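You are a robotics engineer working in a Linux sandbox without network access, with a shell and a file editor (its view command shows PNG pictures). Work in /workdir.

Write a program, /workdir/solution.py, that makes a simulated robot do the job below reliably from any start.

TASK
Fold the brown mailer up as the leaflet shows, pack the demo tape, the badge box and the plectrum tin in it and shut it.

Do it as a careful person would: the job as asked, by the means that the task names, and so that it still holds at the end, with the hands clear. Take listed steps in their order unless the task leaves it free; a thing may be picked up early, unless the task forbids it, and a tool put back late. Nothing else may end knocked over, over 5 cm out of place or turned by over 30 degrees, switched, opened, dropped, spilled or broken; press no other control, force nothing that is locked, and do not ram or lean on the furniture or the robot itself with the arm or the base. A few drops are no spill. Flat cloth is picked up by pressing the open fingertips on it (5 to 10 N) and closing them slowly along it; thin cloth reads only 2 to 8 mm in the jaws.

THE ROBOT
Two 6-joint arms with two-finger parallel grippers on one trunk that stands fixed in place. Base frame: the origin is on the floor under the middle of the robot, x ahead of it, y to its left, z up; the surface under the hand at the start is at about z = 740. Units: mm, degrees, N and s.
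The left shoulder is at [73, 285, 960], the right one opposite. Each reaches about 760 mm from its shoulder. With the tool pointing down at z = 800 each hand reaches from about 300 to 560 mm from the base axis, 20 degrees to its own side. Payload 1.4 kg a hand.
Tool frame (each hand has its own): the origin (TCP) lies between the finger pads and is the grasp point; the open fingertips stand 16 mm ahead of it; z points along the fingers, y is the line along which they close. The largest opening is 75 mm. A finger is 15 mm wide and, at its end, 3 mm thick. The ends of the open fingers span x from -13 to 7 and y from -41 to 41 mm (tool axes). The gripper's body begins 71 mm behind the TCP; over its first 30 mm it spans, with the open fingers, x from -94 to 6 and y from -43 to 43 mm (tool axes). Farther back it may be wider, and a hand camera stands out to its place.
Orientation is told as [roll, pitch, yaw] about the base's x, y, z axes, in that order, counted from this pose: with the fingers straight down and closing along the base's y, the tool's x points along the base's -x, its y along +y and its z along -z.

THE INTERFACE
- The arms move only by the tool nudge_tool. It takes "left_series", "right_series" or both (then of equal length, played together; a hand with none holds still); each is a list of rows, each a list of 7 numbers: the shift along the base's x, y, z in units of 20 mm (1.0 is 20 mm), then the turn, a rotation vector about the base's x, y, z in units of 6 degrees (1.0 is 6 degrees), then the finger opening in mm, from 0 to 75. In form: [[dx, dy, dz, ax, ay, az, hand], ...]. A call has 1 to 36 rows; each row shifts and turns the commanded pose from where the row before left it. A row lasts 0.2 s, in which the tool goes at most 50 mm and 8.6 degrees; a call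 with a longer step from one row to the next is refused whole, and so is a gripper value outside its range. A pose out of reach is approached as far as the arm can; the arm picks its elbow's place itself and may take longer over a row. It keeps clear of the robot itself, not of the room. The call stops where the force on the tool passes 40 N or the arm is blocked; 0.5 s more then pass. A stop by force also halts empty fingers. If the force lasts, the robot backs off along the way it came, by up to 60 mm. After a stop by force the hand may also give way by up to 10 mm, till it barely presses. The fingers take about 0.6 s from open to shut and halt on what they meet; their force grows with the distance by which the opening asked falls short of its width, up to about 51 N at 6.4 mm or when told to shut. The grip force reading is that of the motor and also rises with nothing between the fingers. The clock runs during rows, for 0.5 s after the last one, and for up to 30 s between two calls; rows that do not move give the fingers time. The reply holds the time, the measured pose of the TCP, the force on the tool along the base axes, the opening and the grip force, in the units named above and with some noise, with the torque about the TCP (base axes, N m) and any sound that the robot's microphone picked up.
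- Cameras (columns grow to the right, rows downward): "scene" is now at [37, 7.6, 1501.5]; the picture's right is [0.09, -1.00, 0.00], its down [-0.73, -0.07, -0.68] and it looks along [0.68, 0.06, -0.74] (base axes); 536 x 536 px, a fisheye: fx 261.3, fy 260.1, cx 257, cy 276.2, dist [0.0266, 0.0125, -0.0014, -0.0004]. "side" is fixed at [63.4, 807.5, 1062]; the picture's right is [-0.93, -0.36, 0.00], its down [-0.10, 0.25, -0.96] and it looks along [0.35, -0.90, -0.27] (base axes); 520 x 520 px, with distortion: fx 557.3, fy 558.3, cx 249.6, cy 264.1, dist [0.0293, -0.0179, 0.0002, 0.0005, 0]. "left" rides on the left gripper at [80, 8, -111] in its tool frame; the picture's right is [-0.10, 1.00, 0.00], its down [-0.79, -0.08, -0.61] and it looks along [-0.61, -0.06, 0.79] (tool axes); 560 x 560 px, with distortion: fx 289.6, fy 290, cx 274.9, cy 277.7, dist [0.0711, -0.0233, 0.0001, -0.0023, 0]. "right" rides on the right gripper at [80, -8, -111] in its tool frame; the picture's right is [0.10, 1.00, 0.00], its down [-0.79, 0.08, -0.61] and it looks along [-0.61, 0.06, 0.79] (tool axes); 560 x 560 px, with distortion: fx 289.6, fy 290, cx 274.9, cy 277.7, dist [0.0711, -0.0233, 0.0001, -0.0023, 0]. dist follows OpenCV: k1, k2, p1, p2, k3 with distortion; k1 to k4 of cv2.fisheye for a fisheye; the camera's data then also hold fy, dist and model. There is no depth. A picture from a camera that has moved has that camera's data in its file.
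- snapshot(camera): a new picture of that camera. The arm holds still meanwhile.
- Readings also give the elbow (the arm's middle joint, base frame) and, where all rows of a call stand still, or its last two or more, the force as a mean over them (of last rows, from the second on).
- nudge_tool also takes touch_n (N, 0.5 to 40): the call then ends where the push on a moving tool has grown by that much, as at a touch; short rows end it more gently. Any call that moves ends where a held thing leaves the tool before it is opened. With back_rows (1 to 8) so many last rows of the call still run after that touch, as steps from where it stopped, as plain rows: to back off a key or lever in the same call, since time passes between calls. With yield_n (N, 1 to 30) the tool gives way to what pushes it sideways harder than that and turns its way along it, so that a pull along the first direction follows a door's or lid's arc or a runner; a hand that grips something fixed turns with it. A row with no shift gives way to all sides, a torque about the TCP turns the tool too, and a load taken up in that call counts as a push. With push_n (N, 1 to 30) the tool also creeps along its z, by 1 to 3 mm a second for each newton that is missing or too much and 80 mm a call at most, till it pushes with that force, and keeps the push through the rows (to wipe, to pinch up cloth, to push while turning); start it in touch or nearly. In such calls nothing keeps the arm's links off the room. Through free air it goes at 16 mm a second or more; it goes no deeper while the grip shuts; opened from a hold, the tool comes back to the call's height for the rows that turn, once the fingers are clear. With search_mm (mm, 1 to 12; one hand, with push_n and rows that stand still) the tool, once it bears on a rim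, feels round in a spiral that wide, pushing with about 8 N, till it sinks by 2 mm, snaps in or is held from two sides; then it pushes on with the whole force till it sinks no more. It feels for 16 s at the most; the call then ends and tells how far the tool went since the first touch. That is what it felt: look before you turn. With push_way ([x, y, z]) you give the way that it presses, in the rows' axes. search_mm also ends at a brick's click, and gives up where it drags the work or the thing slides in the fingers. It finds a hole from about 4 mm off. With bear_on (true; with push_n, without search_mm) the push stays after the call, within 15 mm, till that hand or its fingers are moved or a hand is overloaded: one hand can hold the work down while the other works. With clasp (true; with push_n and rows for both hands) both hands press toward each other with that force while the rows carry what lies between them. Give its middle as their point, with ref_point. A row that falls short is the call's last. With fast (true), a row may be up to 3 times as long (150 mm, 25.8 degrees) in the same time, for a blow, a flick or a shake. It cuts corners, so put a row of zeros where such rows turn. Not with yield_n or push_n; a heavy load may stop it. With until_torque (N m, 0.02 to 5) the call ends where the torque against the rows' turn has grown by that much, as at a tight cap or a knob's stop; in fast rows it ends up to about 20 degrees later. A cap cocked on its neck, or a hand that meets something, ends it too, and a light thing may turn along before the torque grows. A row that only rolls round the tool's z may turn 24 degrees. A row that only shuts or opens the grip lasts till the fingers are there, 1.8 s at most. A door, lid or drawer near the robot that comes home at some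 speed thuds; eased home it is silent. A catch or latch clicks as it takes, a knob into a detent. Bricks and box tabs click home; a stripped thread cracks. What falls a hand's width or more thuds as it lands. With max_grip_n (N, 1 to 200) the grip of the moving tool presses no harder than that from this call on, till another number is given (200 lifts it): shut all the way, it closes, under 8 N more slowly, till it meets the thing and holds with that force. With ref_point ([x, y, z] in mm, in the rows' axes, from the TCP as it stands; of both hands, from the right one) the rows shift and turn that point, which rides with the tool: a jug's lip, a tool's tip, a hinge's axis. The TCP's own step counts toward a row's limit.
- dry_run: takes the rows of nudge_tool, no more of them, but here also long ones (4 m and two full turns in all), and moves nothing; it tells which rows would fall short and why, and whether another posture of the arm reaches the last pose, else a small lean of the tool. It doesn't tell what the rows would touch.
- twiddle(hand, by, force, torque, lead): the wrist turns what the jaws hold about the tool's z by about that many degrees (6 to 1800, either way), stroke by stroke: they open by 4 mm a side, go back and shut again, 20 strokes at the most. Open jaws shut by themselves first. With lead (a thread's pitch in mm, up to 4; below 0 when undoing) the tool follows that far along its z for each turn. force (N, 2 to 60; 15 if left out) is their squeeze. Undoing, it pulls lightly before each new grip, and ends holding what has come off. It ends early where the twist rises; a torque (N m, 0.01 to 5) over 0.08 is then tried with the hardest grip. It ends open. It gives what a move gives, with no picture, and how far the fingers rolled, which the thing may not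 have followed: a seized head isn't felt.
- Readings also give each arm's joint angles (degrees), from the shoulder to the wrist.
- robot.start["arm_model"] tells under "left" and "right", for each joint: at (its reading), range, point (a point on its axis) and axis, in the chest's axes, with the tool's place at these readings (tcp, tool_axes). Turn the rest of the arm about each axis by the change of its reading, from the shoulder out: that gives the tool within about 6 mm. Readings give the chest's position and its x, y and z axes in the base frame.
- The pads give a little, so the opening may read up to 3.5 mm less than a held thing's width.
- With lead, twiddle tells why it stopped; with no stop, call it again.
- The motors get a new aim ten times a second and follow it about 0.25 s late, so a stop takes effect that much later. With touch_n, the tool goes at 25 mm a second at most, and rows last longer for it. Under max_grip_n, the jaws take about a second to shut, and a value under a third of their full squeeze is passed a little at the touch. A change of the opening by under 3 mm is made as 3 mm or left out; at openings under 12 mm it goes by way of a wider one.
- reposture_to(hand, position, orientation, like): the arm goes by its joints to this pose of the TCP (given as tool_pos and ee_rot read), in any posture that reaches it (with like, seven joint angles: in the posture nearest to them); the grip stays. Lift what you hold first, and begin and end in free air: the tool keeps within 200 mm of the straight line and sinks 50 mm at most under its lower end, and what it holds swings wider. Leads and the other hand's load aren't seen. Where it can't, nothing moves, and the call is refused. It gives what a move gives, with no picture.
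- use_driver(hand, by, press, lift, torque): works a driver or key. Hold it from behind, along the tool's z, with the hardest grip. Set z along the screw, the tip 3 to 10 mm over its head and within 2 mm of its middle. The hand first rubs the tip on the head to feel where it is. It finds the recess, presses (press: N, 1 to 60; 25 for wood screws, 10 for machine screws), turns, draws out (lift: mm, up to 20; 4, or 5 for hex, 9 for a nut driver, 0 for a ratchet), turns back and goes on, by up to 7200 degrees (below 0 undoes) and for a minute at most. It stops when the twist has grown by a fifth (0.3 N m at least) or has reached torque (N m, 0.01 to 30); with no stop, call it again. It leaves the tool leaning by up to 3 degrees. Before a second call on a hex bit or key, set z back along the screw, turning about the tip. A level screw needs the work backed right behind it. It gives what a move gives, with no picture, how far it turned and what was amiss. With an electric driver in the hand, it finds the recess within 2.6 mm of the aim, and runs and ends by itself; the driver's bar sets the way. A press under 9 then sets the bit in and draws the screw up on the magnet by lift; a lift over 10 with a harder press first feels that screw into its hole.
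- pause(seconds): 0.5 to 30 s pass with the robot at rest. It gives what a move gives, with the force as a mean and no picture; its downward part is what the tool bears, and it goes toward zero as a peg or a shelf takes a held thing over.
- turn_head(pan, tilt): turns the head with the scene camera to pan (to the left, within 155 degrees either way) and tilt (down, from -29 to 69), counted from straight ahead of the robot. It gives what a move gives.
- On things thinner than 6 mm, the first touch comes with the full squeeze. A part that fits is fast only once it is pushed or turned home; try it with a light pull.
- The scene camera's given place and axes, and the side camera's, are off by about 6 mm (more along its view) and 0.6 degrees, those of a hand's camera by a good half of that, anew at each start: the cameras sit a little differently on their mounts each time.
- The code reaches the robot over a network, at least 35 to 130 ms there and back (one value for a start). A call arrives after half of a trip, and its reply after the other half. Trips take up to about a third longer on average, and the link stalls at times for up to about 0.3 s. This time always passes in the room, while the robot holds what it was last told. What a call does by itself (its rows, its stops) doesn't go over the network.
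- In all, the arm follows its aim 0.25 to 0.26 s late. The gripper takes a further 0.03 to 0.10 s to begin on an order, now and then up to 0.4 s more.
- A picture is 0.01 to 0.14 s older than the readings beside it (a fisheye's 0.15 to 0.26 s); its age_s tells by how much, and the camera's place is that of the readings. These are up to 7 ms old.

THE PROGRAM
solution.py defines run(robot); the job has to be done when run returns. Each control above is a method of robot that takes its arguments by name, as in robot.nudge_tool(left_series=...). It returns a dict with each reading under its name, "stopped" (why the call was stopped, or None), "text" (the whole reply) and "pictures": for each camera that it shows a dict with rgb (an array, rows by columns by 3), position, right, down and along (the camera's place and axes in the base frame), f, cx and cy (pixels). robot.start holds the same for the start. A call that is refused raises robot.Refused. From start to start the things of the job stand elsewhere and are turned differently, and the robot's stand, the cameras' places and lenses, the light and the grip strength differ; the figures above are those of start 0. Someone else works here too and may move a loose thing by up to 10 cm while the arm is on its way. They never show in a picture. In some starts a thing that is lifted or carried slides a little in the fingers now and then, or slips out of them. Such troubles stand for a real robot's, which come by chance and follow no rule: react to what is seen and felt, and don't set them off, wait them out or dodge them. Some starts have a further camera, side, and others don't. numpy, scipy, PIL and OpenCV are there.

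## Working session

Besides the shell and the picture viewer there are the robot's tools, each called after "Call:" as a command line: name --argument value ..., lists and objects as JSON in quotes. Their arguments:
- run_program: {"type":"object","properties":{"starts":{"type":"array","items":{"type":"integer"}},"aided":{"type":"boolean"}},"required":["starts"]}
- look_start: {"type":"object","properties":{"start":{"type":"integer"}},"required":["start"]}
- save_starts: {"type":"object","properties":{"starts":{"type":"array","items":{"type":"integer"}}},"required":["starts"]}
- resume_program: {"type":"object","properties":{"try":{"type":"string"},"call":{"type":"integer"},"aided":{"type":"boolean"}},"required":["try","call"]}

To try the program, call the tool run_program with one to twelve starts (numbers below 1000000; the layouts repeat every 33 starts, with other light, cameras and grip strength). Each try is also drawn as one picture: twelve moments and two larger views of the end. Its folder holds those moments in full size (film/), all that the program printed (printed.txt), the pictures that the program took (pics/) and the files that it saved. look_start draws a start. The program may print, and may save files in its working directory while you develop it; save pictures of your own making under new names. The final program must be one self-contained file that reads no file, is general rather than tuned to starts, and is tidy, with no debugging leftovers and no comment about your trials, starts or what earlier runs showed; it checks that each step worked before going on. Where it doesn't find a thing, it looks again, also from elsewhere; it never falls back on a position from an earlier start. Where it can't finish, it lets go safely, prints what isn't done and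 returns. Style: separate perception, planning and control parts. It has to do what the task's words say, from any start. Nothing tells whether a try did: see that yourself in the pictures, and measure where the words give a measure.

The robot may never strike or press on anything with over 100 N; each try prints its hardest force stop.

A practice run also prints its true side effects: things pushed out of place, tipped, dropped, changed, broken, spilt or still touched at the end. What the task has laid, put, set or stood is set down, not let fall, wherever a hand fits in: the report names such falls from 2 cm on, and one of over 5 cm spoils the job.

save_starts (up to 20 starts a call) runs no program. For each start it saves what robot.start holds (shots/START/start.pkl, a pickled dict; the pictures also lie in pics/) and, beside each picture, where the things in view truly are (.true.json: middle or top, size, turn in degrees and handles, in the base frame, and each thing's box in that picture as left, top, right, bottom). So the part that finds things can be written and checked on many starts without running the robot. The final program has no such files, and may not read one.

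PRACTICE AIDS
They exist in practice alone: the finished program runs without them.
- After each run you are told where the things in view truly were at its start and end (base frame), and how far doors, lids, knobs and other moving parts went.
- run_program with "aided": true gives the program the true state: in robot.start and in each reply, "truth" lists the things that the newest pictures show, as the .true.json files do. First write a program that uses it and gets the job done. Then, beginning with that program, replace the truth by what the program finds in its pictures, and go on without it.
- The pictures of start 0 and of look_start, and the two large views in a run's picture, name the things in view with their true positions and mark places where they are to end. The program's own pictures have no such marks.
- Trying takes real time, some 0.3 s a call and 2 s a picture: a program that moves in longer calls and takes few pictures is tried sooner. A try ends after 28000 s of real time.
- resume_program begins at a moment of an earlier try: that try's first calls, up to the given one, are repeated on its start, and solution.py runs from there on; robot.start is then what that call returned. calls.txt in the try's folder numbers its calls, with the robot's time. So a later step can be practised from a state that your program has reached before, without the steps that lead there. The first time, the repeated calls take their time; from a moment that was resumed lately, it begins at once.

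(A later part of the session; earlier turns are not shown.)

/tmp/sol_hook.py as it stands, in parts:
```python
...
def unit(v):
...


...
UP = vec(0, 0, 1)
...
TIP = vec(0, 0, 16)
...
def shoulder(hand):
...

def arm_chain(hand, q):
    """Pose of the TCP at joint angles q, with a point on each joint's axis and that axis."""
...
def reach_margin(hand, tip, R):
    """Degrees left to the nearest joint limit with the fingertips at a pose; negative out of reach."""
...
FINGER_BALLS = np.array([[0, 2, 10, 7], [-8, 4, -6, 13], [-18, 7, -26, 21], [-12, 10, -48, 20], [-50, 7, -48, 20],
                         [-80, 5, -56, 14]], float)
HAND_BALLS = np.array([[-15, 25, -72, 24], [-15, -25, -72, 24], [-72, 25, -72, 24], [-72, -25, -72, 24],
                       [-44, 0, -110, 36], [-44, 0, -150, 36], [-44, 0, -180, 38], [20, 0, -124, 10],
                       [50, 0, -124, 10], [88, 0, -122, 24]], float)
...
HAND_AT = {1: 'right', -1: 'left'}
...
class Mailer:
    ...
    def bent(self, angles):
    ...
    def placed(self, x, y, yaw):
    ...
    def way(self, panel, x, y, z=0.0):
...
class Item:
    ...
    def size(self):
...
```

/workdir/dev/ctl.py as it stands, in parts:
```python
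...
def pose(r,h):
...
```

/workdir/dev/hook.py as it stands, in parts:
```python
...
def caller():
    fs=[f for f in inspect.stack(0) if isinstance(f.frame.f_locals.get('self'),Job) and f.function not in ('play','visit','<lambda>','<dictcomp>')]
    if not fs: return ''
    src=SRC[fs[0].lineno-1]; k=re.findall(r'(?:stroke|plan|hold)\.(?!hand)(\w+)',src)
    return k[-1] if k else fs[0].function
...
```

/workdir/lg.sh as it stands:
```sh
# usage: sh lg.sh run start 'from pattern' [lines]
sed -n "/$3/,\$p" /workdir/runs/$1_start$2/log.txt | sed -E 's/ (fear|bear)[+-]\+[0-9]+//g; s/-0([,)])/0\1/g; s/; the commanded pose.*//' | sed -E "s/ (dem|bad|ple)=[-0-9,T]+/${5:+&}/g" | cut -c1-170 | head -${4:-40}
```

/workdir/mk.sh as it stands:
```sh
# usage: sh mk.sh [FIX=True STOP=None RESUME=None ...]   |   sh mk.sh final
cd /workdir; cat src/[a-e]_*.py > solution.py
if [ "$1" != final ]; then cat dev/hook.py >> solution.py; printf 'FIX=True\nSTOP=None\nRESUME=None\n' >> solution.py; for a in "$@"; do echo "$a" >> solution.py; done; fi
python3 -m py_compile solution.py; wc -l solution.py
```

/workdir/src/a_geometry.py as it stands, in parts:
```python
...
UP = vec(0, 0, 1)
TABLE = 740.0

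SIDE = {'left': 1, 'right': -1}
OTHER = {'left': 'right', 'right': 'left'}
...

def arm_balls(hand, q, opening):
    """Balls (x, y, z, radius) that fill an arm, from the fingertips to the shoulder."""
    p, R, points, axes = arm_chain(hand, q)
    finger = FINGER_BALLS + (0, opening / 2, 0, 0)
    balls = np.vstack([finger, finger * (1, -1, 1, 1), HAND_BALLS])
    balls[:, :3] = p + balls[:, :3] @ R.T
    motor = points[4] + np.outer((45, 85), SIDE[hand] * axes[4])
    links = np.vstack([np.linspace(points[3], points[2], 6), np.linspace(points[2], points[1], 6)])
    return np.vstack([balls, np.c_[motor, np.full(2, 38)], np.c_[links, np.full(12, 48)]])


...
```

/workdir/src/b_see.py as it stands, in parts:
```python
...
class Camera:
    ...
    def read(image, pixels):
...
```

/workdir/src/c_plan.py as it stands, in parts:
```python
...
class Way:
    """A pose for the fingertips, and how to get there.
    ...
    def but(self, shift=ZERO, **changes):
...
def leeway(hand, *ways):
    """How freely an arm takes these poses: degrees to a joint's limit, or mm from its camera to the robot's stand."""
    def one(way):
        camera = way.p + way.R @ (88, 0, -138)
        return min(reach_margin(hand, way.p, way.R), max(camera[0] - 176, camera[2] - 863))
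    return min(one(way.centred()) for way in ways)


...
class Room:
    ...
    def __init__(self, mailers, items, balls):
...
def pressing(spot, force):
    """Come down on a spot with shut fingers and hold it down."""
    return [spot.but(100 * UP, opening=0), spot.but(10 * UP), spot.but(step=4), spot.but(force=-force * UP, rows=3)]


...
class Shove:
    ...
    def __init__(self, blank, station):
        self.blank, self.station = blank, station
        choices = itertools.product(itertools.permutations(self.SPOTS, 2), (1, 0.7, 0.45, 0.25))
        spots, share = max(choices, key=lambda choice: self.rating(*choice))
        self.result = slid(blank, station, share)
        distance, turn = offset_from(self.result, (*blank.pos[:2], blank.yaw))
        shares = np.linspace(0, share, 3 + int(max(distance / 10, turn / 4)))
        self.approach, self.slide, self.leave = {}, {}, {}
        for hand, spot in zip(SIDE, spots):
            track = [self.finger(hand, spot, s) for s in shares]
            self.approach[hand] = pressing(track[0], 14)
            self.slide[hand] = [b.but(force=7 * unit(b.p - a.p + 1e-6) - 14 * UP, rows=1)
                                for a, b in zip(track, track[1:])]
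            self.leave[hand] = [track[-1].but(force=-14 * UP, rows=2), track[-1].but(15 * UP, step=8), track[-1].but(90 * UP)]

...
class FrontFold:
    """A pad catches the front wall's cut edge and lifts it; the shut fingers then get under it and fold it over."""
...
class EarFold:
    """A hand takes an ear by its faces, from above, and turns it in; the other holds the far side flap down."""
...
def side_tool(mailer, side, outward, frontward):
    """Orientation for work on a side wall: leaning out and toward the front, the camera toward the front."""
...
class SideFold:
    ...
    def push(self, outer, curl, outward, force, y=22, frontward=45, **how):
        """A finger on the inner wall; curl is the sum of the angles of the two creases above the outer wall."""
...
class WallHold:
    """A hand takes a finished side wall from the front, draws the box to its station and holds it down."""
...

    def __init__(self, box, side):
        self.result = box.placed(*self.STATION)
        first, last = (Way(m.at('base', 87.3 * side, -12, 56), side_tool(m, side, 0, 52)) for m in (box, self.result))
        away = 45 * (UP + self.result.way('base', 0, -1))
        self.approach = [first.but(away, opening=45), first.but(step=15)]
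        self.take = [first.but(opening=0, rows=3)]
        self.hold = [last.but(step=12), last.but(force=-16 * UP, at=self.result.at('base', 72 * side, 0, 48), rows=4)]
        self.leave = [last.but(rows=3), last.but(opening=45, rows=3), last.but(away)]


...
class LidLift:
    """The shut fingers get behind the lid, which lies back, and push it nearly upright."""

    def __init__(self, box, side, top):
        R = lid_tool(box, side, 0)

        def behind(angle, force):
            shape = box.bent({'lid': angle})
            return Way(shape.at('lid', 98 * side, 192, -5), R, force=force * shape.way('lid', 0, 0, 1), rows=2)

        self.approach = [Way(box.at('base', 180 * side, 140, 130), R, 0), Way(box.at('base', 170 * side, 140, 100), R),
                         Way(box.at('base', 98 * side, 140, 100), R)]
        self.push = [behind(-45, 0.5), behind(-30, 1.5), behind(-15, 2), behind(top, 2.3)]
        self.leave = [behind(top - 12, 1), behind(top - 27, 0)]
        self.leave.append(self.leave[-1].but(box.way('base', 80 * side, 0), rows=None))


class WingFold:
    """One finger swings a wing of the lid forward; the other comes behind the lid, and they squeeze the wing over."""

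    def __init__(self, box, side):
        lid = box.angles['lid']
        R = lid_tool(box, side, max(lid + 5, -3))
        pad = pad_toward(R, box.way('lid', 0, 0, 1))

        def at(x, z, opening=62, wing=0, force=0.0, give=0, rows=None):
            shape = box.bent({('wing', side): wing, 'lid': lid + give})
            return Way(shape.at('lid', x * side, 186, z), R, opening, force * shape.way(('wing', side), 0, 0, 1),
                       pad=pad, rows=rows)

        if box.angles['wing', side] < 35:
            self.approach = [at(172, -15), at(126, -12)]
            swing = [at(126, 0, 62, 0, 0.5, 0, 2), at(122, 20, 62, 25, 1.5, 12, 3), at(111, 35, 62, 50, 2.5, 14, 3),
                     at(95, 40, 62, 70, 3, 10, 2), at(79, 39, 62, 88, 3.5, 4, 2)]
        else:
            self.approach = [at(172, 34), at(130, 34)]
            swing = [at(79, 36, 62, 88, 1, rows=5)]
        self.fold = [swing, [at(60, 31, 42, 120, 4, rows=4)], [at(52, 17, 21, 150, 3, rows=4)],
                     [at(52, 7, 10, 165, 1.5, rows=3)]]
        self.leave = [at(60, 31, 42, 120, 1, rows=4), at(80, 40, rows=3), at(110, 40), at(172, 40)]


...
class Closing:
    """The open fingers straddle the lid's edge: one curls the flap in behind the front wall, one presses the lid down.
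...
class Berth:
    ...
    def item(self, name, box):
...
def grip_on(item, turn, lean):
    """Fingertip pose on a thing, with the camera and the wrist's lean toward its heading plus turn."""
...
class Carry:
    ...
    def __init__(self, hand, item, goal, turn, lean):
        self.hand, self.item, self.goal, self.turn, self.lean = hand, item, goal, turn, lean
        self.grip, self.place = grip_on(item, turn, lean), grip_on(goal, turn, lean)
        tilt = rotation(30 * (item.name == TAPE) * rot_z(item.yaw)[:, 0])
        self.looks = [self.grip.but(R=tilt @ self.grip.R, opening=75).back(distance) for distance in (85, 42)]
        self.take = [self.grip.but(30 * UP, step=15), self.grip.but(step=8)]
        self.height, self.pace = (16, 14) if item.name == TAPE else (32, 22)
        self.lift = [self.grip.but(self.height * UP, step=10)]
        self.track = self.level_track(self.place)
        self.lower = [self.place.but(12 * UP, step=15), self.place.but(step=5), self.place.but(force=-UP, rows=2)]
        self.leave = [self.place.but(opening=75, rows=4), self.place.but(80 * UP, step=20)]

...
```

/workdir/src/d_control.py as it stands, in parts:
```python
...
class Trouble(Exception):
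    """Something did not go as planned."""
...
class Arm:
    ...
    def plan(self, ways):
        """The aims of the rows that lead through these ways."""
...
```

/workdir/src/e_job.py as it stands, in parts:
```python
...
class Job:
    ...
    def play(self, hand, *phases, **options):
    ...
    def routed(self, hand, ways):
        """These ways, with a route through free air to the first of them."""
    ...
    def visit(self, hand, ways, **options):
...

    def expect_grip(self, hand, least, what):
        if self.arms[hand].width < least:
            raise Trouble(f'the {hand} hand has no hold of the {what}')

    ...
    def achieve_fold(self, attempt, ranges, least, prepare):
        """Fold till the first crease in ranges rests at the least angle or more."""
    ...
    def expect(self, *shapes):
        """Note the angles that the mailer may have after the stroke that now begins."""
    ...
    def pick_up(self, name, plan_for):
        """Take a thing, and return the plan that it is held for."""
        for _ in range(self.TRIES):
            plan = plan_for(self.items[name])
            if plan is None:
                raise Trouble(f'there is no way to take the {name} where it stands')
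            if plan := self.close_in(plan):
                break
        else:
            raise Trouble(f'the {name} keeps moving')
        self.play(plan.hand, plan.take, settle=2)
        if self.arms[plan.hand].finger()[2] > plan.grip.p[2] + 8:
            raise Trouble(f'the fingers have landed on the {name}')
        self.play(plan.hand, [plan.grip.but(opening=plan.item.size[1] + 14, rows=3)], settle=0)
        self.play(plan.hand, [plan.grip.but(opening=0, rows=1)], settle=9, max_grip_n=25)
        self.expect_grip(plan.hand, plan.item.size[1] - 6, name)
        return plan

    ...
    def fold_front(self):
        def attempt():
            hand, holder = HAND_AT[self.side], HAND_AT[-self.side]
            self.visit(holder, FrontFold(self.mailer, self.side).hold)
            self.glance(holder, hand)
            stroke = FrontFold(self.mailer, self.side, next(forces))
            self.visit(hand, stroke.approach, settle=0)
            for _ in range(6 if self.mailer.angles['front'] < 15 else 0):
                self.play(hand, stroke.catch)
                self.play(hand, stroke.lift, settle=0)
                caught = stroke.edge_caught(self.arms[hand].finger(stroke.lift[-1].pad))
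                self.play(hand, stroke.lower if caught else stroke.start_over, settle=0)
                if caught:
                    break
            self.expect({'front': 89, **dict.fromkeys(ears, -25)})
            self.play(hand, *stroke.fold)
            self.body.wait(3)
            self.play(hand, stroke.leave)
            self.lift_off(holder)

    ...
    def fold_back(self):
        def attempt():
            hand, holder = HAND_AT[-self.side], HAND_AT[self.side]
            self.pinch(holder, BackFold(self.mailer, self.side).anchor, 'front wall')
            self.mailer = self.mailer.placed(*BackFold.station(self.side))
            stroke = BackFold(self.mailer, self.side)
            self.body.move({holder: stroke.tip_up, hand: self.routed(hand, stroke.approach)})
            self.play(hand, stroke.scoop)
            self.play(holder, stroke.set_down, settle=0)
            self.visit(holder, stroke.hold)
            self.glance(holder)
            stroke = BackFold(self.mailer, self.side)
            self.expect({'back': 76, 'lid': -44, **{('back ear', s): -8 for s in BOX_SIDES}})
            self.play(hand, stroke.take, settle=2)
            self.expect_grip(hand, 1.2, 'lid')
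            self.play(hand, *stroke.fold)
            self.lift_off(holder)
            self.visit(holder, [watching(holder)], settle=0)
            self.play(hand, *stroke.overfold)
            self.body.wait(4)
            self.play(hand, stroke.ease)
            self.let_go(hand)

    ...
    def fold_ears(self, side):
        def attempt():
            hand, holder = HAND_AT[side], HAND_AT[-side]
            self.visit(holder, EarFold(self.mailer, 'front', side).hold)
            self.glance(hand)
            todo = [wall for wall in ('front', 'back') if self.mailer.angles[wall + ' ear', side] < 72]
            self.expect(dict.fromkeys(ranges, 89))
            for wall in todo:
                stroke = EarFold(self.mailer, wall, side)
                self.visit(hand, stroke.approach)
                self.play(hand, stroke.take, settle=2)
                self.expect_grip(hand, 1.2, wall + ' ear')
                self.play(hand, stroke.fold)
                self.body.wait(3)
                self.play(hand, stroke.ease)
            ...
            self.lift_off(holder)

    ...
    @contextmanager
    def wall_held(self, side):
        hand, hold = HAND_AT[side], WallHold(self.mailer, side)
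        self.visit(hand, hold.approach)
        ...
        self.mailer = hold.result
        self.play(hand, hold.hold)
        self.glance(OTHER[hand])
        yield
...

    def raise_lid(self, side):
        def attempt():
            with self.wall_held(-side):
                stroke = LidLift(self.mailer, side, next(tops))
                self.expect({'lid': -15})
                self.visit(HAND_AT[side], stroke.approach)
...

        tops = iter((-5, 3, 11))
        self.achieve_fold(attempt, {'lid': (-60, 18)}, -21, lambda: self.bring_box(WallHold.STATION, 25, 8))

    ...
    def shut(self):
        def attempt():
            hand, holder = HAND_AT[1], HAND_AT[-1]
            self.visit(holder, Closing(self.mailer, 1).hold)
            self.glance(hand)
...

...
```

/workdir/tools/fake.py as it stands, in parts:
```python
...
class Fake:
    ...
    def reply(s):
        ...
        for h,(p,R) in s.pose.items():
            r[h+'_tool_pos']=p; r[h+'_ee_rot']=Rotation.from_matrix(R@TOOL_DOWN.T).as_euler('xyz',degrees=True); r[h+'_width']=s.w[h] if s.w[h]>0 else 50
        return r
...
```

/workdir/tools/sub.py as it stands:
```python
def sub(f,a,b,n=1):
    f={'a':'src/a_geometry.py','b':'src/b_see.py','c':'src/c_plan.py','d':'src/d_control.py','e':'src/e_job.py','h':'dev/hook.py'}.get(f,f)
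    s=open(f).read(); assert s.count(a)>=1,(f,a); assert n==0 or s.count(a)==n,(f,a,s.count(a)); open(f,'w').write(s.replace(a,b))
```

```bash
cd /workdir && cat > tmp/e1.py <<'E'
exec(open('tools/sub.py').read())
sub('a','''def arm_balls(hand, q, opening):
    """Balls (x, y, z, radius) that fill an arm, from the fingertips to the shoulder."""
    p, R, points, axes = arm_chain(hand, q)
    finger = FINGER_BALLS + (0, opening / 2, 0, 0)
    balls = np.vstack([finger, finger * (1, -1, 1, 1), HAND_BALLS])
    balls[:, :3] = p + balls[:, :3] @ R.T
    motor''','''def hand_balls(p, R, opening):
    """Balls (x, y, z, radius) that fill a hand with its TCP at this pose."""
    finger = FINGER_BALLS + (0, opening / 2, 0, 0)
    balls = np.vstack([finger, finger * (1, -1, 1, 1), HAND_BALLS])
    balls[:, :3] = p + balls[:, :3] @ R.T
    return balls


def arm_balls(hand, q, opening):
    """Balls that fill an arm, from the fingertips to the shoulder."""
    p, R, points, axes = arm_chain(hand, q)
    motor''')
sub('a','np.vstack([balls, np.c_[motor','np.vstack([hand_balls(p, R, opening), np.c_[motor')
sub('c','''    """How freely an arm takes these poses: degrees to a joint's limit, or mm from its camera to the robot's stand."""
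    def one(way):
        camera = way.p + way.R @ (88, 0, -138)
        return min(reach_margin(hand, way.p, way.R), max(camera[0] - 176, camera[2] - 863))
''','''    """How freely an arm takes these poses: degrees to a joint's limit, or mm from the hand to the robot's stand."""
    def one(way):
        x, _, z, radius = hand_balls(way.p - way.R @ TIP, way.R, 75).T
        return min(reach_margin(hand, way.p, way.R), (np.maximum(x - STAND_FRONT, z - STAND_TOP) - radius).min())
''')
sub('a','TABLE = 740.0\n','TABLE = 740.0\nSTAND_FRONT, STAND_TOP = 152, 839\n')
sub('c','pressing(track[0], 14)','pressing(track[0], 8)')
sub('c','force=7 * unit(b.p - a.p + 1e-6) - 14 * UP','force=5 * unit(b.p - a.p + 1e-6) - 8 * UP')
sub('c','''[track[-1].but(force=-14 * UP, rows=2), track[-1].but(15 * UP, step=8), track[-1].but(90 * UP)]''','''[track[-1].but(force=-8 * UP, rows=2), track[-1].but(15 * UP, step=8),
                                track[-1].but(90 * UP)]''')
E
python3 tmp/e1.py; python3 tmp/t10.py | head -1; diff tmp/c_plan_corners.py src/c_plan.py | head -120; grep -n "^SIZES" -A3 src/*.py
```

```text
90 0 20.0 [ 335. -470.  740.] 0
55c55
<     """How freely an arm takes these poses: degrees to a joint's limit, or mm from its camera to the robot's stand."""
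---
>     """How freely an arm takes these poses: degrees to a joint's limit, or mm from the hand to the robot's stand."""
57,58c57,58
<         camera = way.p + way.R @ (88, 0, -138)
<         return min(reach_margin(hand, way.p, way.R), max(camera[0] - 176, camera[2] - 863))
---
>         x, _, z, radius = hand_balls(way.p - way.R @ TIP, way.R, 75).T
>         return min(reach_margin(hand, way.p, way.R), (np.maximum(x - STAND_FRONT, z - STAND_TOP) - radius).min())
198,201c198,199
<     """Two fingertips on the table, in opposite corners of the blank's outline, slide it toward a station."""
<     CORNERS = [(vec(0, -125), vec(0, -1))] + [
<         (vec(s * x, y), vec(s * u, v)) for s in BOX_SIDES
<         for x, y, u, v in ((145, -63, 0.7, -0.7), (145, 63, 0.7, 0.7), (103, 134, 0.97, 0.25), (81, 240, 0.8, 0.6))]
---
>     """Two fingertips bear on the flat blank and slide it toward a station."""
>     SPOTS = [(0, -88), (0, 180), (0, 262), *((s * x, y) for s in BOX_SIDES for x, y in ((60, -88), (125, 0), (200, 0)))]
205,206c203,204
<         choices = itertools.product(itertools.permutations(self.CORNERS, 2), (1, 0.7, 0.45, 0.25))
<         corners, share = max(choices, key=lambda choice: self.rating(*choice))
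---
>         choices = itertools.product(itertools.permutations(self.SPOTS, 2), (1, 0.7, 0.45, 0.25))
>         spots, share = max(choices, key=lambda choice: self.rating(*choice))
210,217c208,212
<         self.approach, self.close_in, self.slide, self.goal, self.leave = {}, {}, {}, {}, {}
<         for hand, corner in zip(SIDE, corners):
<             start, end = (self.finger(hand, corner, s, gap) for s, gap in ((0, 18), (share, 9)))
<             track = [self.finger(hand, corner, s, -8) for s in shares]
<             self.approach[hand] = [start.but(70 * UP, opening=0), start.but(10 * UP),
<                                    start.but(force=-2.5 * UP, step=4)]
<             self.close_in[hand] = [track[0].but(force=-2.5 * UP, step=8)]
<             self.slide[hand] = [b.but(force=0.75 * unit(b.p - a.p + 1e-6) - 2.5 * UP, rows=1)
---
>         self.approach, self.slide, self.leave = {}, {}, {}
>         for hand, spot in zip(SIDE, spots):
>             track = [self.finger(hand, spot, s) for s in shares]
>             self.approach[hand] = pressing(track[0], 8)
>             self.slide[hand] = [b.but(force=5 * unit(b.p - a.p + 1e-6) - 8 * UP, rows=1)
219,220c214,215
<             self.goal[hand] = self.finger(hand, corner, share, 3).p
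<             self.leave[hand] = [end.but(rows=3), end.but(90 * UP)]
---
>             self.leave[hand] = [track[-1].but(force=-8 * UP, rows=2), track[-1].but(15 * UP, step=8),
>                                 track[-1].but(90 * UP)]
223,224c218,219
<         """Further ways for the fingers, now at these places, that the table's friction has held back."""
<         lags = {hand: (self.goal[hand] - finger) * (1, 1, 0) for hand, finger in fingers.items()}
---
>         """Further ways for the fingers, now at these places, that friction has held back."""
>         lags = {hand: (self.slide[hand][-1].p - finger) * (1, 1, 0) for hand, finger in fingers.items()}
227,228c222,223
<     def finger(self, hand, corner, share, gap=0):
<         p = slid(self.blank, self.station, share).at('base', *(corner[0] + gap * corner[1]), -CARD / 2)
---
>     def finger(self, hand, spot, share):
>         p = slid(self.blank, self.station, share).at('base', *spot, CARD / 2)
231,234c226
<     def rating(self, corners, share):
<         (left, left_out), (right, right_out) = corners
<         if min(unit(left - right) @ left_out, unit(right - left) @ right_out) < 0.7:
<             return -np.inf
---
>     def rating(self, spots, share):
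237,238c229,230
<             a, b = (self.finger(hand, corner, s, 9) for hand, corner in zip(SIDE, corners))
<             worst = min(worst, leeway('left', a, a.but(70 * UP)), leeway('right', b, b.but(70 * UP)),
---
>             a, b = (self.finger(hand, spot, s) for hand, spot in zip(SIDE, spots))
>             worst = min(worst, leeway('left', a, a.but(100 * UP)), leeway('right', b, b.but(100 * UP)),
240c232
<         return worst + 30 * share if worst > 6 else worst - 100
---
>         return worst + 30 * share + math.dist(*spots) / 40 if worst > 6 else worst - 100
src/a_geometry.py:288:SIZES = {TAPE: vec(110, 17, 70), BADGE: vec(58, 50, 18), TIN: vec(62, 42, 17)}
src/a_geometry.py-289-
src/a_geometry.py-290-
src/a_geometry.py-291-@dataclass
```

```bash
cd /workdir && cat > tmp/e2.py <<'E'
exec(open('tools/sub.py').read())
sub('c','''        self.grip, self.place = grip_on(item, turn, lean), grip_on(goal, turn, lean)
''','''        self.grip, self.place = grip_on(item, turn, lean), grip_on(goal, turn, lean)
        self.width = item.size[0 if turn % 180 else 1]
''')
sub('e','opening=plan.item.size[1] + 14, rows=3','opening=min(plan.width + 14, 75), rows=3')
sub('e','plan.item.size[1] - 6, name','plan.width - 6, name')
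sub('e','''    def expect_grip(self''','''    def bear_down(self, hand, ways):
        """Play ways that end in a lasting push. Where the robot takes that for being blocked, push less."""
        self.play(hand, ways[:-1], settle=0)
        for share in (1, 0.82, 0.66):
            with suppress(Trouble):
                return self.play(hand, [ways[-1].but(force=share * ways[-1].force)])
        raise Trouble(f'the {hand} hand cannot bear down')

    def expect_grip(self''')
sub('e','self.visit(holder, FrontFold(self.mailer, self.side).hold)','self.bear_down(holder, self.routed(holder, FrontFold(self.mailer, self.side).hold))')
sub('e','self.visit(holder, stroke.hold)','self.bear_down(holder, self.routed(holder, stroke.hold))')
sub('e',"self.visit(holder, EarFold(self.mailer, 'front', side).hold)","self.bear_down(holder, self.routed(holder, EarFold(self.mailer, 'front', side).hold))")
sub('e','self.play(hand, hold.hold)','self.bear_down(hand, hold.hold)')
sub('e','self.visit(holder, Closing(self.mailer, 1).hold)','self.bear_down(holder, self.routed(holder, Closing(self.mailer, 1).hold))')
sub('c','force=-force * UP, rows=3)]','force=-force * UP, rows=5)]')
sub('c','''at=self.result.at('base', 72 * side, 0, 48), rows=4)]''','''at=self.result.at('base', 72 * side, 0, 48), rows=5)]''')
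sub('c','force=-16 * UP, at=self.result','force=-14 * UP, at=self.result')
sub('h',"f.function not in ('play','visit',","f.function not in ('play','visit','bear_down',")
E
python3 tmp/e2.py
cat > tmp/wingfine.py <<'E'
_wf=WingFold.__init__
def wf(self,*a):
    _wf(self,*a); self.fold=[[w] for w in self.fold[0]]+self.fold[1:]
WingFold.__init__=wf
E
sh mk.sh "RESUME='079'" "STOP='fold the right wing'" "Job.achieve.__defaults__=(1,)" "$(cat tmp/wingfine.py)"
```

```text
2330 solution.py
```

Call:
resume_program --try "079_start8" --call 355 --aided true

```text
start 8: the program ran to its end; ended at 706 s after 8 calls; force stops 0; side effects: none; picture: runs/083_start8/film.png
truly, at the start (base frame, mm): brown mailer middle [359.0, 60.0, 741.0], turned -91.0 degrees; demo tape middle [398.0, 386.0, 775.0], turned -100.0 degrees; brown mailer inside top [363.0, 59.0, 743.0], turned -91.0 degrees; badge box middle [272.0, -245.0, 749.0], turned 69.0 degrees; plectrum tin middle [244.0, -351.0, 748.0], turned 52.0 degrees; brown mailer left front ear middle [269.0, 173.0, 742.0], turned to -0.0 degrees (shut 90.0, open 0.0); brown mailer left outer wall middle [360.0, 187.0, 741.0], turned to -0.0 degrees (shut 90.0, open 0.0); brown mailer left wall top middle [361.0, 227.0, 741.0], turned to 0.0 degrees (shut 90.0, open 0.0); brown mailer front wall middle [266.0, 61.0, 742.0], turned to 0.0 degrees (shut 90.0, open 0.0); brown mailer right inner wall middle [356.0, -147.0, 741.0], turned to 0.0 degrees (shut 90.0, open 0.0); brown mailer right wall top middle [356.0, -108.0, 741.0], turned to 0.0 degrees (shut 90.0, open 0.0); brown mailer left inner wall middle [361.0, 266.0, 741.0], turned to 0.0 degrees (shut 90.0, open 0.0); brown mailer right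 outer wall middle [357.0, -68.0, 741.0], turned to -0.0 degrees (shut 90.0, open 0.0); brown mailer right front ear middle [265.0, -52.0, 742.0], turned to -0.0 degrees (shut 90.0, open 0.0); brown mailer left back ear middle [452.0, 171.0, 741.0], turned to 0.0 degrees (shut 90.0, open 0.0); brown mailer back wall middle [452.0, 58.0, 741.0], turned to 0.0 degrees (shut 90.0, open 0.0)
truly, at the end (base frame, mm): brown mailer middle [425.0, -5.0, 741.0], turned -89.0 degrees; demo tape middle [455.0, -2.0, 778.0], turned -89.0 degrees; brown mailer inside top [429.0, -4.0, 743.0], turned -89.0 degrees; badge box middle [408.0, -38.0, 752.0], turned 1.0 degrees; plectrum tin middle [405.0, 19.0, 751.0], turned 2.0 degrees; brown mailer left lid wing middle [518.0, 104.0, 853.0], turned to -1.3 degrees (shut 90.0, open 0.0); brown mailer right lid wing middle [523.0, -109.0, 853.0], turned to -1.2 degrees (shut 90.0, open 0.0); brown mailer right wall top middle [427.0, -92.0, 815.0], turned to 89.9 degrees (shut 90.0, open 0.0); brown mailer left wall top middle [423.0, 83.0, 815.0], turned to 89.1 degrees (shut 90.0, open 0.0)
truly, parts that move: brown mailer left front ear turns from 90 (shut) to 0 (open) degrees: -0 at the start, -74.1 to 152.5 on the way, 89.5 at the end; brown mailer left outer wall turns from 90 (shut) to 0 (open) degrees: -0 at the start, -3.1 to 90.3 on the way, 89.6 at the end; brown mailer left wall top turns from 90 (shut) to 0 (open) degrees: 0 at the start, -0.5 to 99.1 on the way, 89.1 at the end; brown mailer front wall turns from 90 (shut) to 0 (open) degrees: 0 at the start, 0 to 160.1 on the way, 89.2 at the end; brown mailer right inner wall turns from 90 (shut) to 0 (open) degrees: 0 at the start, 0 to 109.8 on the way, 89.5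 at the end; brown mailer right wall top turns from 90 (shut) to 0 (open) degrees: 0 at the start, -0.4 to 99.4 on the way, 89.9 at the end; brown mailer left inner wall turns from 90 (shut) to 0 (open) degrees: 0 at the start, 0 to 110.3 on the way, 90.3 at the end; brown mailer right outer wall turns from 90 (shut) to 0 (open) degrees: -0 at the start, -0.3 to 90.3 on the way, 89.6 at the end
```

```bash
cd /workdir; cat runs/083_start8/log.txt | cut -c1-250; tail -3 runs/083_start8/calls.txt; sed -n 352,358p runs/079_start8/calls.txt
```

```text
resumed /workdir/runs/079_start8/steps.pkl fold the left wing
== 356 fold the left wing sim 0 real 940
357 approach r(-14,3,160) F(4,-4,-2) e(-99,14,104) r(-43,-15,20) w50.4 front=89 back=89 lid=-43 fear+=90 bear+=90 outer+=90 top+=90 inner+=90 wing+=-1 fear-=90 bear-=90 outer-=90 top-=89 inner-=90 wing-=-1 @=425,-5,-89 dem=455,-2,778,-89 bad=408,-38,
Starting over: a pose is out of reach.
358 pose_both l(-247,-36,236) F(-1,1,0) e(-0,-1,-2) r(-1,-0,1) w26.7 r(237,-56,229) F(1,2,-0) e(3,-13,-10) r(-2,-7,9) w45.3  rm can: row 15 (row 15: joint 4 at its end (1 is at the shoulder); short by 19.0 mm and 5.0 degrees)
Starting over: a pose is out of reach.
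359 pose_both l(-248,-36,240) F(1,1,0) e(-2,-1,2) r(0,0,0) w26.7 r(231,-56,248) F(0,1,-0) e(-2,-13,10) r(-2,1,0) w45.3  
362 SURVEY 735/793=0.93 0.2s d (1,1,0) lid-1 wing-+0  
GIVING UP fold the left wing it did not work in 1 attempts
363 pose_both l(-413,-85,360) F(0,1,1) e(-5,-3,2) r(0,1,0) w26.7 r(388,-110,368) F(-0,1,-1) e(-5,-14,9) r(-1,3,-1) w45.3  
END front=89 back=89 lid=-43 fear+=90 bear+=90 outer+=90 top+=90 inner+=90 wing+=-1 fear-=90 bear-=90 outer-=90 top-=89 inner-=90 wing-=-1 @=425,-5,-89 dem=455,-2,778,-89 bad=408,-38,752,1 ple=405,19,751,2 sim 706 real 955
361 702.5 s snapshot
362 705.6 s nudge_tool
363 705.7 s snapshot
352 692.0 s snapshot
353 692.2 s snapshot
354 695.2 s nudge_tool
355 695.3 s snapshot
356 697.9 s nudge_tool
357 704.2 s nudge_tool
358 705.6 s nudge_tool
```

Call:
resume_program --try "079_start8" --call 356 --aided true

```text
start 8: the program ran to its end; ended at 774 s after 39 calls; force stops 0; side effects: none; picture: runs/084_start8/film.png
truly, at the start (base frame, mm): brown mailer middle [359.0, 60.0, 741.0], turned -91.0 degrees; demo tape middle [398.0, 386.0, 775.0], turned -100.0 degrees; brown mailer inside top [363.0, 59.0, 743.0], turned -91.0 degrees; badge box middle [272.0, -245.0, 749.0], turned 69.0 degrees; plectrum tin middle [244.0, -351.0, 748.0], turned 52.0 degrees; brown mailer left front ear middle [269.0, 173.0, 742.0], turned to -0.0 degrees (shut 90.0, open 0.0); brown mailer left outer wall middle [360.0, 187.0, 741.0], turned to -0.0 degrees (shut 90.0, open 0.0); brown mailer left wall top middle [361.0, 227.0, 741.0], turned to 0.0 degrees (shut 90.0, open 0.0); brown mailer front wall middle [266.0, 61.0, 742.0], turned to 0.0 degrees (shut 90.0, open 0.0); brown mailer right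 inner wall middle [356.0, -147.0, 741.0], turned to 0.0 degrees (shut 90.0, open 0.0); brown mailer right wall top middle [356.0, -108.0, 741.0], turned to 0.0 degrees (shut 90.0, open 0.0); brown mailer left inner wall middle [361.0, 266.0, 741.0], turned to 0.0 degrees (shut 90.0, open 0.0); brown mailer right outer wall middle [357.0, -68.0, 741.0], turned to -0.0 degrees (shut 90.0, open 0.0); brown mailer right front ear middle [265.0, -52.0, 742.0], turned to -0.0 degrees (shut 90.0, open 0.0); brown mailer left back ear middle [452.0, 171.0, 741.0], turned to 0.0 degrees (shut 90.0, open 0.0); brown mailer back wall middle [452.0, 58.0, 741.0], turned to 0.0 degrees (shut 90.0, open 0.0)
truly, at the end (base frame, mm): brown mailer middle [429.0, -5.0, 741.0], turned -90.0 degrees; demo tape middle [459.0, -2.0, 778.0], turned -90.0 degrees; brown mailer inside top [433.0, -5.0, 743.0], turned -90.0 degrees; badge box middle [412.0, -38.0, 752.0], turned 0.0 degrees; plectrum tin middle [410.0, 20.0, 751.0], turned 0.0 degrees; brown mailer left lid wing middle [476.0, 102.0, 868.0], turned to 1.2 degrees (shut 90.0, open 0.0); brown mailer right lid wing middle [479.0, -111.0, 869.0], turned to -1.1 degrees (shut 90.0, open 0.0); brown mailer right wall top middle [430.0, -93.0, 815.0], turned to 89.4 degrees (shut 90.0, open 0.0); brown mailer left wall top middle [428.0, 83.0, 815.0], turned to 88.9 degrees (shut 90.0, open 0.0)
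truly, parts that move: brown mailer left front ear turns from 90 (shut) to 0 (open) degrees: -0 at the start, -0 to -0 on the way, -0 at the end; brown mailer left outer wall turns from 90 (shut) to 0 (open) degrees: -0 at the start, -0 to 89.6 on the way, 89.6 at the end; brown mailer left wall top turns from 90 (shut) to 0 (open) degrees: 0 at the start, 0 to 89.1 on the way, 88.9 at the end; brown mailer front wall turns from 90 (shut) to 0 (open) degrees: 0 at the start, 0 to 89.4 on the way, 89.4 at the end; brown mailer right inner wall turns from 90 (shut) to 0 (open) degrees: 0 at the start, 0 to 90.6 on the way, 90.1 at the end; brown mailer right wall top turns from 90 (shut) to 0 (open) degrees: 0 at the start, 0 to 90.5 on the way, 89.4 at the end; brown mailer left inner wall turns from 90 (shut) to 0 (open) degrees: 0 at the start, 0 to 90.5 on the way, 90.5 at the end; brown mailer right outer wall turns from 90 (shut) to 0 (open) degrees: -0 at the start, -0 to 90.3 on the way, 89.6 at the end
```

```bash
cd /workdir; sh lg.sh 084 8 '==' 60
```

```text
== 356 fold the left wing sim 0 real 2
357 approach r(89,-12,58) F(1,-1,1) e(4,-2,2) r(0,0,0) w45.3 front=89 back=89 lid=-43 fear+=90 bear+=90 outer+=90 top+=90 inner+=90 wing+=-1 fear-=90 bear-=90 outer-=90 t
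358 take r(88,-14,58) F(-1,0,-1) e(3,-1,2) r(0,0,0) w8.7 @=425,-6,-88 
359 hold r(88,-13,58) F(2,-1,2) e(4,-2,2) r(0,0,0) w8.7 @=430,-3,-90 
360 hold r(87,-17,52) F(-1,-1,12) e(4,-6,-4) r(-2,0,1) w8.7  
362 GLANCE 419/458=0.91 0.1s d (0,-1,1)  
363 approach l(-96,138,97) F(0,3,0) e(3,-1,-3) r(0,0,0) w0.0  
364 push l(-96,64,130) F(-1,3,0) e(0,-6,-4) r(-2,0,0) w0.0 lid=-3 wing-=10 @=429,-3,-89 
366 leave l(-176,95,122) F(0,0,-1) e(0,-3,-1) r(0,0,0) w0.0 back=91 lid=-20 wing-=1 
367 leave r(85,-56,104) F(0,2,-1) e(3,0,3) r(0,0,0) w44.7 top+=89 
371 SURVEY 777/845=0.92 0.2s d (1,1,0) lid-1  
372 approach r(92,-13,58) F(0,-1,1) e(6,-2,2) r(0,0,0) w44.7  
373 take r(88,-12,57) F(0,-1,0) e(5,-1,1) r(0,0,0) w8.7 top+=90 inner+=91 @=429,-6,-89 
374 hold r(87,-12,57) F(2,-2,1) e(6,-1,1) r(0,0,0) w8.7 @=430,-5,-90 
375 hold r(86,-17,51) F(-2,3,9) e(5,-6,-5) r(-2,0,0) w8.7 inner+=90 
377 GLANCE 444/484=0.92 0.1s d (0,0,0)  
378 approach l(-129,85,120) F(-2,2,-1) e(-3,0,-3) r(0,0,0) w61.8 lid=-18 wing-=3 
379 fold l(-129,73,124) F(-1,2,0) e(-3,0,-3) r(-1,0,0) w61.8 lid=-12 wing-=5 
380 fold l(-123,42,128) F(0,1,-1) e(-1,0,-3) r(0,0,0) w61.8 lid=4 wing-=13 
381 fold l(-109,25,132) F(-1,3,0) e(2,-1,0) r(0,0,0) w61.8 lid=27 wing-=8 @=429,-5,-90 
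382 fold l(-91,24,137) F(0,3,1) e(4,-1,2) r(0,-1,-1) w61.8 lid=29 wing-=3 
383 fold l(-71,31,144) F(-1,-1,1) e(8,-2,7) r(1,-1,-1) w61.8 lid=23 
384 fold l(-54,52,140) F(-1,0,0) e(6,6,4) r(3,-1,-1) w41.7 lid=16 wing-=2 
385 fold l(-51,69,133) F(-1,-1,0) e(1,11,1) r(3,0,0) w20.7 lid=7 
386 fold l(-53,75,127) F(0,-1,0) e(-1,7,-2) r(2,1,0) w9.3 lid=6 
388 leave l(-169,38,138) F(1,-2,0) e(2,-2,-1) r(0,-1,0) w62.1 wing-=1 @=429,-5,-89 
389 leave r(85,-53,104) F(-1,2,-1) e(4,2,3) r(0,0,0) w44.7 top+=89 @=429,-5,-90 
390 pose_both l(-244,-46,239) F(0,1,0) e(1,-3,0) r(0,0,0) w62.1 r(239,-42,241) F(0,0,1) e(5,1,2) r(0,0,0) w44.7  
393 SURVEY 815/861=0.95 0.4s d (0,0,1) lid-0 wing--0  
GIVING UP fold the left wing it did not work in 1 attempts
394 pose_both l(-403,-97,359) F(-1,1,1) e(2,-4,0) r(0,0,0) w62.1 r(398,-93,367) F(0,1,1) e(4,0,8) r(1,0,0) w44.7  
END front=89 back=91 lid=6 fear+=90 bear+=90 outer+=90 top+=89 inner+=90 wing+=-1 fear-=90 bear-=90 outer-=90 top-=89 inner-=90 wing-=1 @=429,-5,-90 sim 774 real 156
```

```bash
cd /workdir && cat > tmp/e3.py <<'E'
exec(open('tools/sub.py').read())
sub('c','''    def __init__(self, box, side):
        self.result = box.placed(*self.STATION)
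        first, last = (Way(m.at('base', 87.3 * side, -12, 56), side_tool(m, side, 0, 52)) for m in (box, self.result))
''','''    def __init__(self, box, side, as_stop):
        """With as_stop the hand stands where the lid, or the lid's wing on this side, comes up against it."""
        self.result, lean = box.placed(*self.STATION), 24 if as_stop and box.angles['wing', side] < 60 else 52
        first, last = (Way(m.at('base', 87.3 * side, -12, 56), side_tool(m, side, 0, lean)) for m in (box, self.result))
''')
sub('c','''        self.push = [behind(-45, 0.5), behind(-30, 1.5), behind(-15, 2), behind(top, 2.3)]
''','''        self.push = [behind(-45, 0.5), behind(-30, 1.5), behind(-15, 1.8), behind(2, 1.8), behind(top, 2)]
''')
sub('c','"""The shut fingers get behind the lid, which lies back, and push it nearly upright."""','"""The shut fingers get behind the lid, which lies back, and push it over till it stays nearly upright."""')
sub('c','''        def at(x, z, opening=62, wing=0, force=0.0, give=0, rows=None):
            shape = box.bent({('wing', side): wing, 'lid': lid + give})
''','''        def at(x, z, opening=62, wing=0, force=0.0, give=0, rows=None):
            shape = box.bent({('wing', side): wing, 'lid': lid + give * (self.STOP - lid)})
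''')
sub('c','''squeeze the wing over."""
''','''squeeze the wing over.

    The lid gives way till it leans on the other hand, at about the angle STOP.
    """
    STOP = 13
''')
sub('c','''            swing = [at(126, 0, 62, 0, 0.5, 0, 2), at(122, 20, 62, 25, 1.5, 12, 3), at(111, 35, 62, 50, 2.5, 14, 3),
                     at(95, 40, 62, 70, 3, 10, 2), at(79, 39, 62, 88, 3.5, 4, 2)]''','''            swing = [at(126, 0, 62, 0, 0.5, 0, 2), at(122, 20, 62, 25, 1.5, 1, 4), at(111, 35, 62, 50, 2.5, 1, 3),
                     at(95, 40, 62, 70, 3, 0.7, 2), at(79, 39, 62, 88, 3.5, 0.3, 2)]''')
sub('e','''    def wall_held(self, side):
        hand, hold = HAND_AT[side], WallHold(self.mailer, side)''','''    def wall_held(self, side, as_stop=False):
        hand, hold = HAND_AT[side], WallHold(self.mailer, side, as_stop)''')
sub('e','''            with self.wall_held(-side):
                stroke = WingFold''','''            with self.wall_held(-side, as_stop=True):
                stroke = WingFold''')
sub('e',"self.expect({'lid': -15})","self.expect({'lid': -6})")
sub('e','''        tops = iter((-5, 3, 11))
        self.achieve_fold(attempt, {'lid': (-60, 18)}, -21,''','''        tops = iter((20, 26, 32))
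        self.achieve_fold(attempt, {'lid': (-60, 24)}, -14,''')
E
python3 tmp/e3.py; sh mk.sh "RESUME='079'" "STOP='fold the tuck flap'" "Job.achieve.__defaults__=(1,)" "$(cat tmp/wingfine.py)"
```

```text
2335 solution.py
```

Call:
resume_program --try "079_start8" --call 356 --aided true

```text
start 8: the program ran to its end; ended at 817 s after 62 calls; force stops 0; side effects: none; picture: runs/085_start8/film.png
truly, at the start (base frame, mm): brown mailer middle [359.0, 60.0, 741.0], turned -91.0 degrees; demo tape middle [398.0, 386.0, 775.0], turned -100.0 degrees; brown mailer inside top [363.0, 59.0, 743.0], turned -91.0 degrees; badge box middle [272.0, -245.0, 749.0], turned 69.0 degrees; plectrum tin middle [244.0, -351.0, 748.0], turned 52.0 degrees; brown mailer left front ear middle [269.0, 173.0, 742.0], turned to -0.0 degrees (shut 90.0, open 0.0); brown mailer left outer wall middle [360.0, 187.0, 741.0], turned to -0.0 degrees (shut 90.0, open 0.0); brown mailer left wall top middle [361.0, 227.0, 741.0], turned to 0.0 degrees (shut 90.0, open 0.0); brown mailer front wall middle [266.0, 61.0, 742.0], turned to 0.0 degrees (shut 90.0, open 0.0); brown mailer right inner wall middle [356.0, -147.0, 741.0], turned to 0.0 degrees (shut 90.0, open 0.0); brown mailer right wall top middle [356.0, -108.0, 741.0], turned to 0.0 degrees (shut 90.0, open 0.0); brown mailer left inner wall middle [361.0, 266.0, 741.0], turned to 0.0 degrees (shut 90.0, open 0.0); brown mailer right outer wall middle [357.0, -68.0, 741.0], turned to -0.0 degrees (shut 90.0, open 0.0); brown mailer right front ear middle [265.0, -52.0, 742.0], turned to -0.0 degrees (shut 90.0, open 0.0); brown mailer left back ear middle [452.0, 171.0, 741.0], turned to 0.0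 degrees (shut 90.0, open 0.0); brown mailer back wall middle [452.0, 58.0, 741.0], turned to 0.0 degrees (shut 90.0, open 0.0)
truly, at the end (base frame, mm): brown mailer middle [430.0, 1.0, 741.0], turned -90.0 degrees; demo tape middle [460.0, 3.0, 778.0], turned -90.0 degrees; brown mailer inside top [434.0, 1.0, 743.0], turned -90.0 degrees; badge box middle [413.0, -33.0, 752.0], turned 0.0 degrees; plectrum tin middle [411.0, 24.0, 751.0], turned -1.0 degrees; brown mailer left lid wing middle [466.0, 80.0, 871.0], turned to 91.7 degrees (shut 90.0, open 0.0); brown mailer right lid wing middle [467.0, -74.0, 871.0], turned to 99.5 degrees (shut 90.0, open 0.0); brown mailer left wall top middle [430.0, 88.0, 815.0], turned to 88.0 degrees (shut 90.0, open 0.0); brown mailer right wall top middle [431.0, -87.0, 815.0], turned to 88.8 degrees (shut 90.0, open 0.0)
truly, parts that move: brown mailer left front ear turns from 90 (shut) to 0 (open) degrees: -0 at the start, -0 to -0 on the way, -0 at the end; brown mailer left outer wall turns from 90 (shut) to 0 (open) degrees: -0 at the start, -0 to 90.1 on the way, 89.6 at the end; brown mailer left wall top turns from 90 (shut) to 0 (open) degrees: 0 at the start, 0 to 89.1 on the way, 88 at the end; brown mailer front wall turns from 90 (shut) to 0 (open) degrees: 0 at the start, 0 to 89.5 on the way, 89.5 at the end; brown mailer right inner wall turns from 90 (shut) to 0 (open) degrees: 0 at the start, 0 to 91 on the way, 90.6 at the end; brown mailer right wall top turns from 90 (shut) to 0 (open) degrees: 0 at the start, 0 to 90.4 on the way, 88.8 at the end; brown mailer left inner wall turns from 90 (shut) to 0 (open) degrees: 0 at the start, 0 to 91.5 on the way, 91.4 at the end; brown mailer right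 outer wall turns from 90 (shut) to 0 (open) degrees: -0 at the start, -0 to 90.3 on the way, 89.6 at the end
```

```bash
cd /workdir; sh lg.sh 085 8 '==' 70
```

```text
== 356 fold the left wing sim 0 real 3
357 approach r(89,-12,58) F(1,-1,1) e(4,-2,2) r(0,0,0) w45.3 front=89 back=89 lid=-43 fear+=90 bear+=90 outer+=90 top+=90 inner+=90 wing+=-1 fear-=90 bear-=90 outer-=90 t
358 take r(88,-14,58) F(-1,0,0) e(3,-1,2) r(0,0,0) w8.7 @=425,-6,-88 
359 hold r(88,-12,58) F(2,-1,1) e(4,-1,2) r(0,0,0) w8.7 @=430,-3,-90 
360 hold r(87,-17,52) F(-1,0,11) e(4,-6,-4) r(-2,0,0) w8.7 
362 GLANCE 418/457=0.91 0.1s d (0,-1,0)  
363 approach l(-96,139,97) F(0,3,0) e(2,-1,-3) r(0,0,0) w0.0  
364 push l(-98,38,129) F(-1,3,-1) e(-1,-4,-5) r(-1,0,0) w0.0 wing-=7 
366 leave l(-178,71,133) F(1,-3,1) e(-1,-3,-1) r(0,0,0) w0.0 back=91 lid=2 wing-=2 @=429,-3,-89 
367 leave r(86,-57,104) F(-1,1,0) e(3,0,3) r(0,0,0) w44.7 top+=89 
371 SURVEY 794/849=0.94 0.2s d (1,1,0) lid-1  
372 approach r(90,-12,58) F(0,-1,0) e(3,0,2) r(0,0,0) w44.7  
373 take r(88,-11,58) F(-1,1,1) e(3,0,2) r(0,0,0) w8.7 inner+=91 @=429,-4,-89 
374 hold r(87,-11,58) F(2,-1,2) e(5,-1,2) r(0,0,0) w8.7 @=429,-4,-90 
375 hold r(88,-14,54) F(0,0,12) e(5,-4,-2) r(-1,0,0) w8.7 
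377 GLANCE 451/463=0.97 0.1s d (0,1,0)  
378 approach l(-127,63,131) F(0,2,0) e(0,0,1) r(0,0,0) w62.1 top+=90 
379 fold l(-128,51,130) F(0,3,1) e(-1,0,1) r(0,0,0) w61.8 lid=4 wing-=9 
380 fold l(-122,24,126) F(-2,4,1) e(1,3,3) r(1,0,0) w61.8 wing-=38 
381 fold l(-109,-2,118) F(-1,1,-1) e(3,-9,0) r(-2,0,0) w61.8 wing-=66 
382 fold l(-92,-4,122) F(-2,2,0) e(3,-8,1) r(-1,-1,-1) w61.8 wing-=81 
383 fold l(-75,4,129) F(-1,-2,0) e(5,-5,4) r(-1,-1,-1) w62.1 lid=-2 wing-=99 
384 fold l(-68,30,130) F(-4,-2,0) e(-6,11,2) r(2,1,1) w42.3 lid=-8 inner+=90 wing-=111 @=430,-5,-91 T1 
385 fold l(-68,47,132) F(-5,-2,2) e(-12,16,4) r(3,1,2) w21.0 lid=-6 wing-=131 @=432,-6,-92 T1 
387 fold l(-68,52,133) F(-3,-1,1) e(-11,13,4) r(2,1,2) w9.9 lid=-1 flap=-1 wing-=158 @=433,-7,-92  <stopped in row 4 (left hand): the held thing left the tool
389 leave l(-176,0,127) F(2,-2,0) e(-1,-1,0) r(0,0,0) w62.1 back=90 lid=-2 wing-=92 
390 leave r(84,-55,102) F(-1,2,0) e(2,1,1) r(0,0,0) w44.7 top+=89 inner+=91 
394 SURVEY 763/857=0.89 0.3s d (0,0,0) lid-2 wing-+4  
== 394 fold the right wing sim 771 real 160
395 approach l(-89,-13,54) F(0,-2,0) e(-2,-2,-2) r(-1,0,0) w45.3  
396 take l(-88,-13,55) F(0,0,0) e(0,-1,-1) r(0,0,0) w8.7 inner-=91 
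397 hold l(-87,-12,55) F(1,1,0) e(1,-1,-1) r(0,0,0) w8.7 inner-=92 @=430,0,-90 
398 hold l(-88,-16,50) F(2,3,10) e(0,-5,-6) r(-2,0,-1) w8.7 
400 GLANCE 394/455=0.87 0.1s d (2,0,0)  
401 approach r(125,71,129) F(1,2,-1) e(-2,0,0) r(0,0,0) w61.8 front=90 wing+=0 
402 fold r(126,58,131) F(1,3,0) e(-1,-1,1) r(-1,0,0) w61.8 lid=4 wing+=3 
403 fold r(121,29,126) F(2,4,-1) e(-1,6,3) r(1,0,1) w61.8 wing+=32 
404 fold r(110,8,118) F(2,2,-1) e(-1,-3,-1) r(-1,0,1) w61.8 wing+=60 @=429,0,-90 
405 fold r(90,6,125) F(2,2,0) e(-5,-4,3) r(-1,1,1) w61.8 lid=7 wing+=81 
406 fold r(73,13,133) F(2,-1,0) e(-6,-4,5) r(0,1,1) w61.8 lid=-4 wing+=101 
407 fold r(55,36,135) F(2,-2,1) e(-5,6,4) r(2,1,0) w42.0 lid=-9 wing+=130 inner-=91 
408 fold r(53,53,137) F(3,-2,0) e(1,10,6) r(1,0,0) w19.8 lid=-6 wing+=159 @=430,0,-90 
409 fold r(54,56,135) F(1,-3,0) e(1,3,6) r(1,0,0) w9.3 lid=-1 wing+=172 @=430,1,-90 
411 leave r(171,20,134) F(-2,-3,0) e(-2,0,2) r(0,0,0) w62.1 back=89 lid=-5 wing+=100 
412 leave l(-87,-56,103) F(0,2,-1) e(0,0,2) r(0,0,0) w44.7 top-=88 
416 SURVEY 772/877=0.88 0.3s d (1,1,0) lid-2 wing+-1  
== 416 fold the tuck flap sim 813 real 239
417 pose_both l(-399,-94,360) F(-1,1,1) e(0,0,1) r(0,0,0) w44.7 r(400,-92,367) F(1,2,1) e(0,2,8) r(1,0,0) w62.1  
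END front=90 back=89 lid=-5 flap=-1 fear+=90 bear+=90 outer+=90 top+=89 inner+=91 wing+=100 fear-=90 bear-=90 outer-=90 top-=88 inner-=91 wing-=92 @=430,1,-90 sim 817 rea
```

```bash
cd /workdir && sed -i 's/tops = iter((20, 26, 32))/tops = iter((17, 23, 29))/; s/self.expect({.lid.: -6})/self.expect({'"'"'lid'"'"': -2})/' src/e_job.py && sed -i 's/    STOP = 13/    STOP = 11/' src/c_plan.py && (timeout 550 python3 tools/fake.py 99 10 12 2>&1 | tail -20); sh mk.sh FIX=False
```

```text
Starting over: the right hand has no hold of the plectrum tin.
Starting over: the right hand has no hold of the plectrum tin.
Starting over: the right hand has no hold of the plectrum tin.
Starting over: the right hand has no hold of the plectrum tin.
10 GAVE UP make room for it it did not work in 4 attempts
start 10 69
Starting over: the right hand has no hold of the plectrum tin.
Starting over: the right hand has no hold of the plectrum tin.
Starting over: the right hand has no hold of the plectrum tin.
Starting over: the right hand has no hold of the plectrum tin.
12 GAVE UP make room for it it did not work in 4 attempts
start 12 71
2329 solution.py
```

```bash
cd /workdir && sed -i 's/if s.w\[h\]>0 else 50/if s.w[h]>0 else 60/' tools/fake.py && nproc && (for k in 10 12 13 14; do timeout 550 python3 tools/fake.py 99 $k $k 2>&1 | head -14 > tmp/f$k.txt & done; wait; cat tmp/f1[0234].txt | cut -c1-150)
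```

```text
2
start 10 745 
   ('leeway left', 'fold_wing', 'attempt:447') 2
start 10 745 
   ('leeway left', 'fold_wing', 'attempt:447') 2
start 12 747 
   ('leeway left', 'fold_wing', 'attempt:447') 2
start 12 747 
   ('leeway left', 'fold_wing', 'attempt:447') 2
start 13 750 
   ('leeway left', 'fold_wing', 'attempt:447') 2
start 13 750 
   ('leeway left', 'fold_wing', 'attempt:447') 2
start 14 746 
   ('leeway left', 'fold_wing', 'attempt:447') 2
start 14 746 
   ('leeway left', 'fold_wing', 'attempt:447') 2
```

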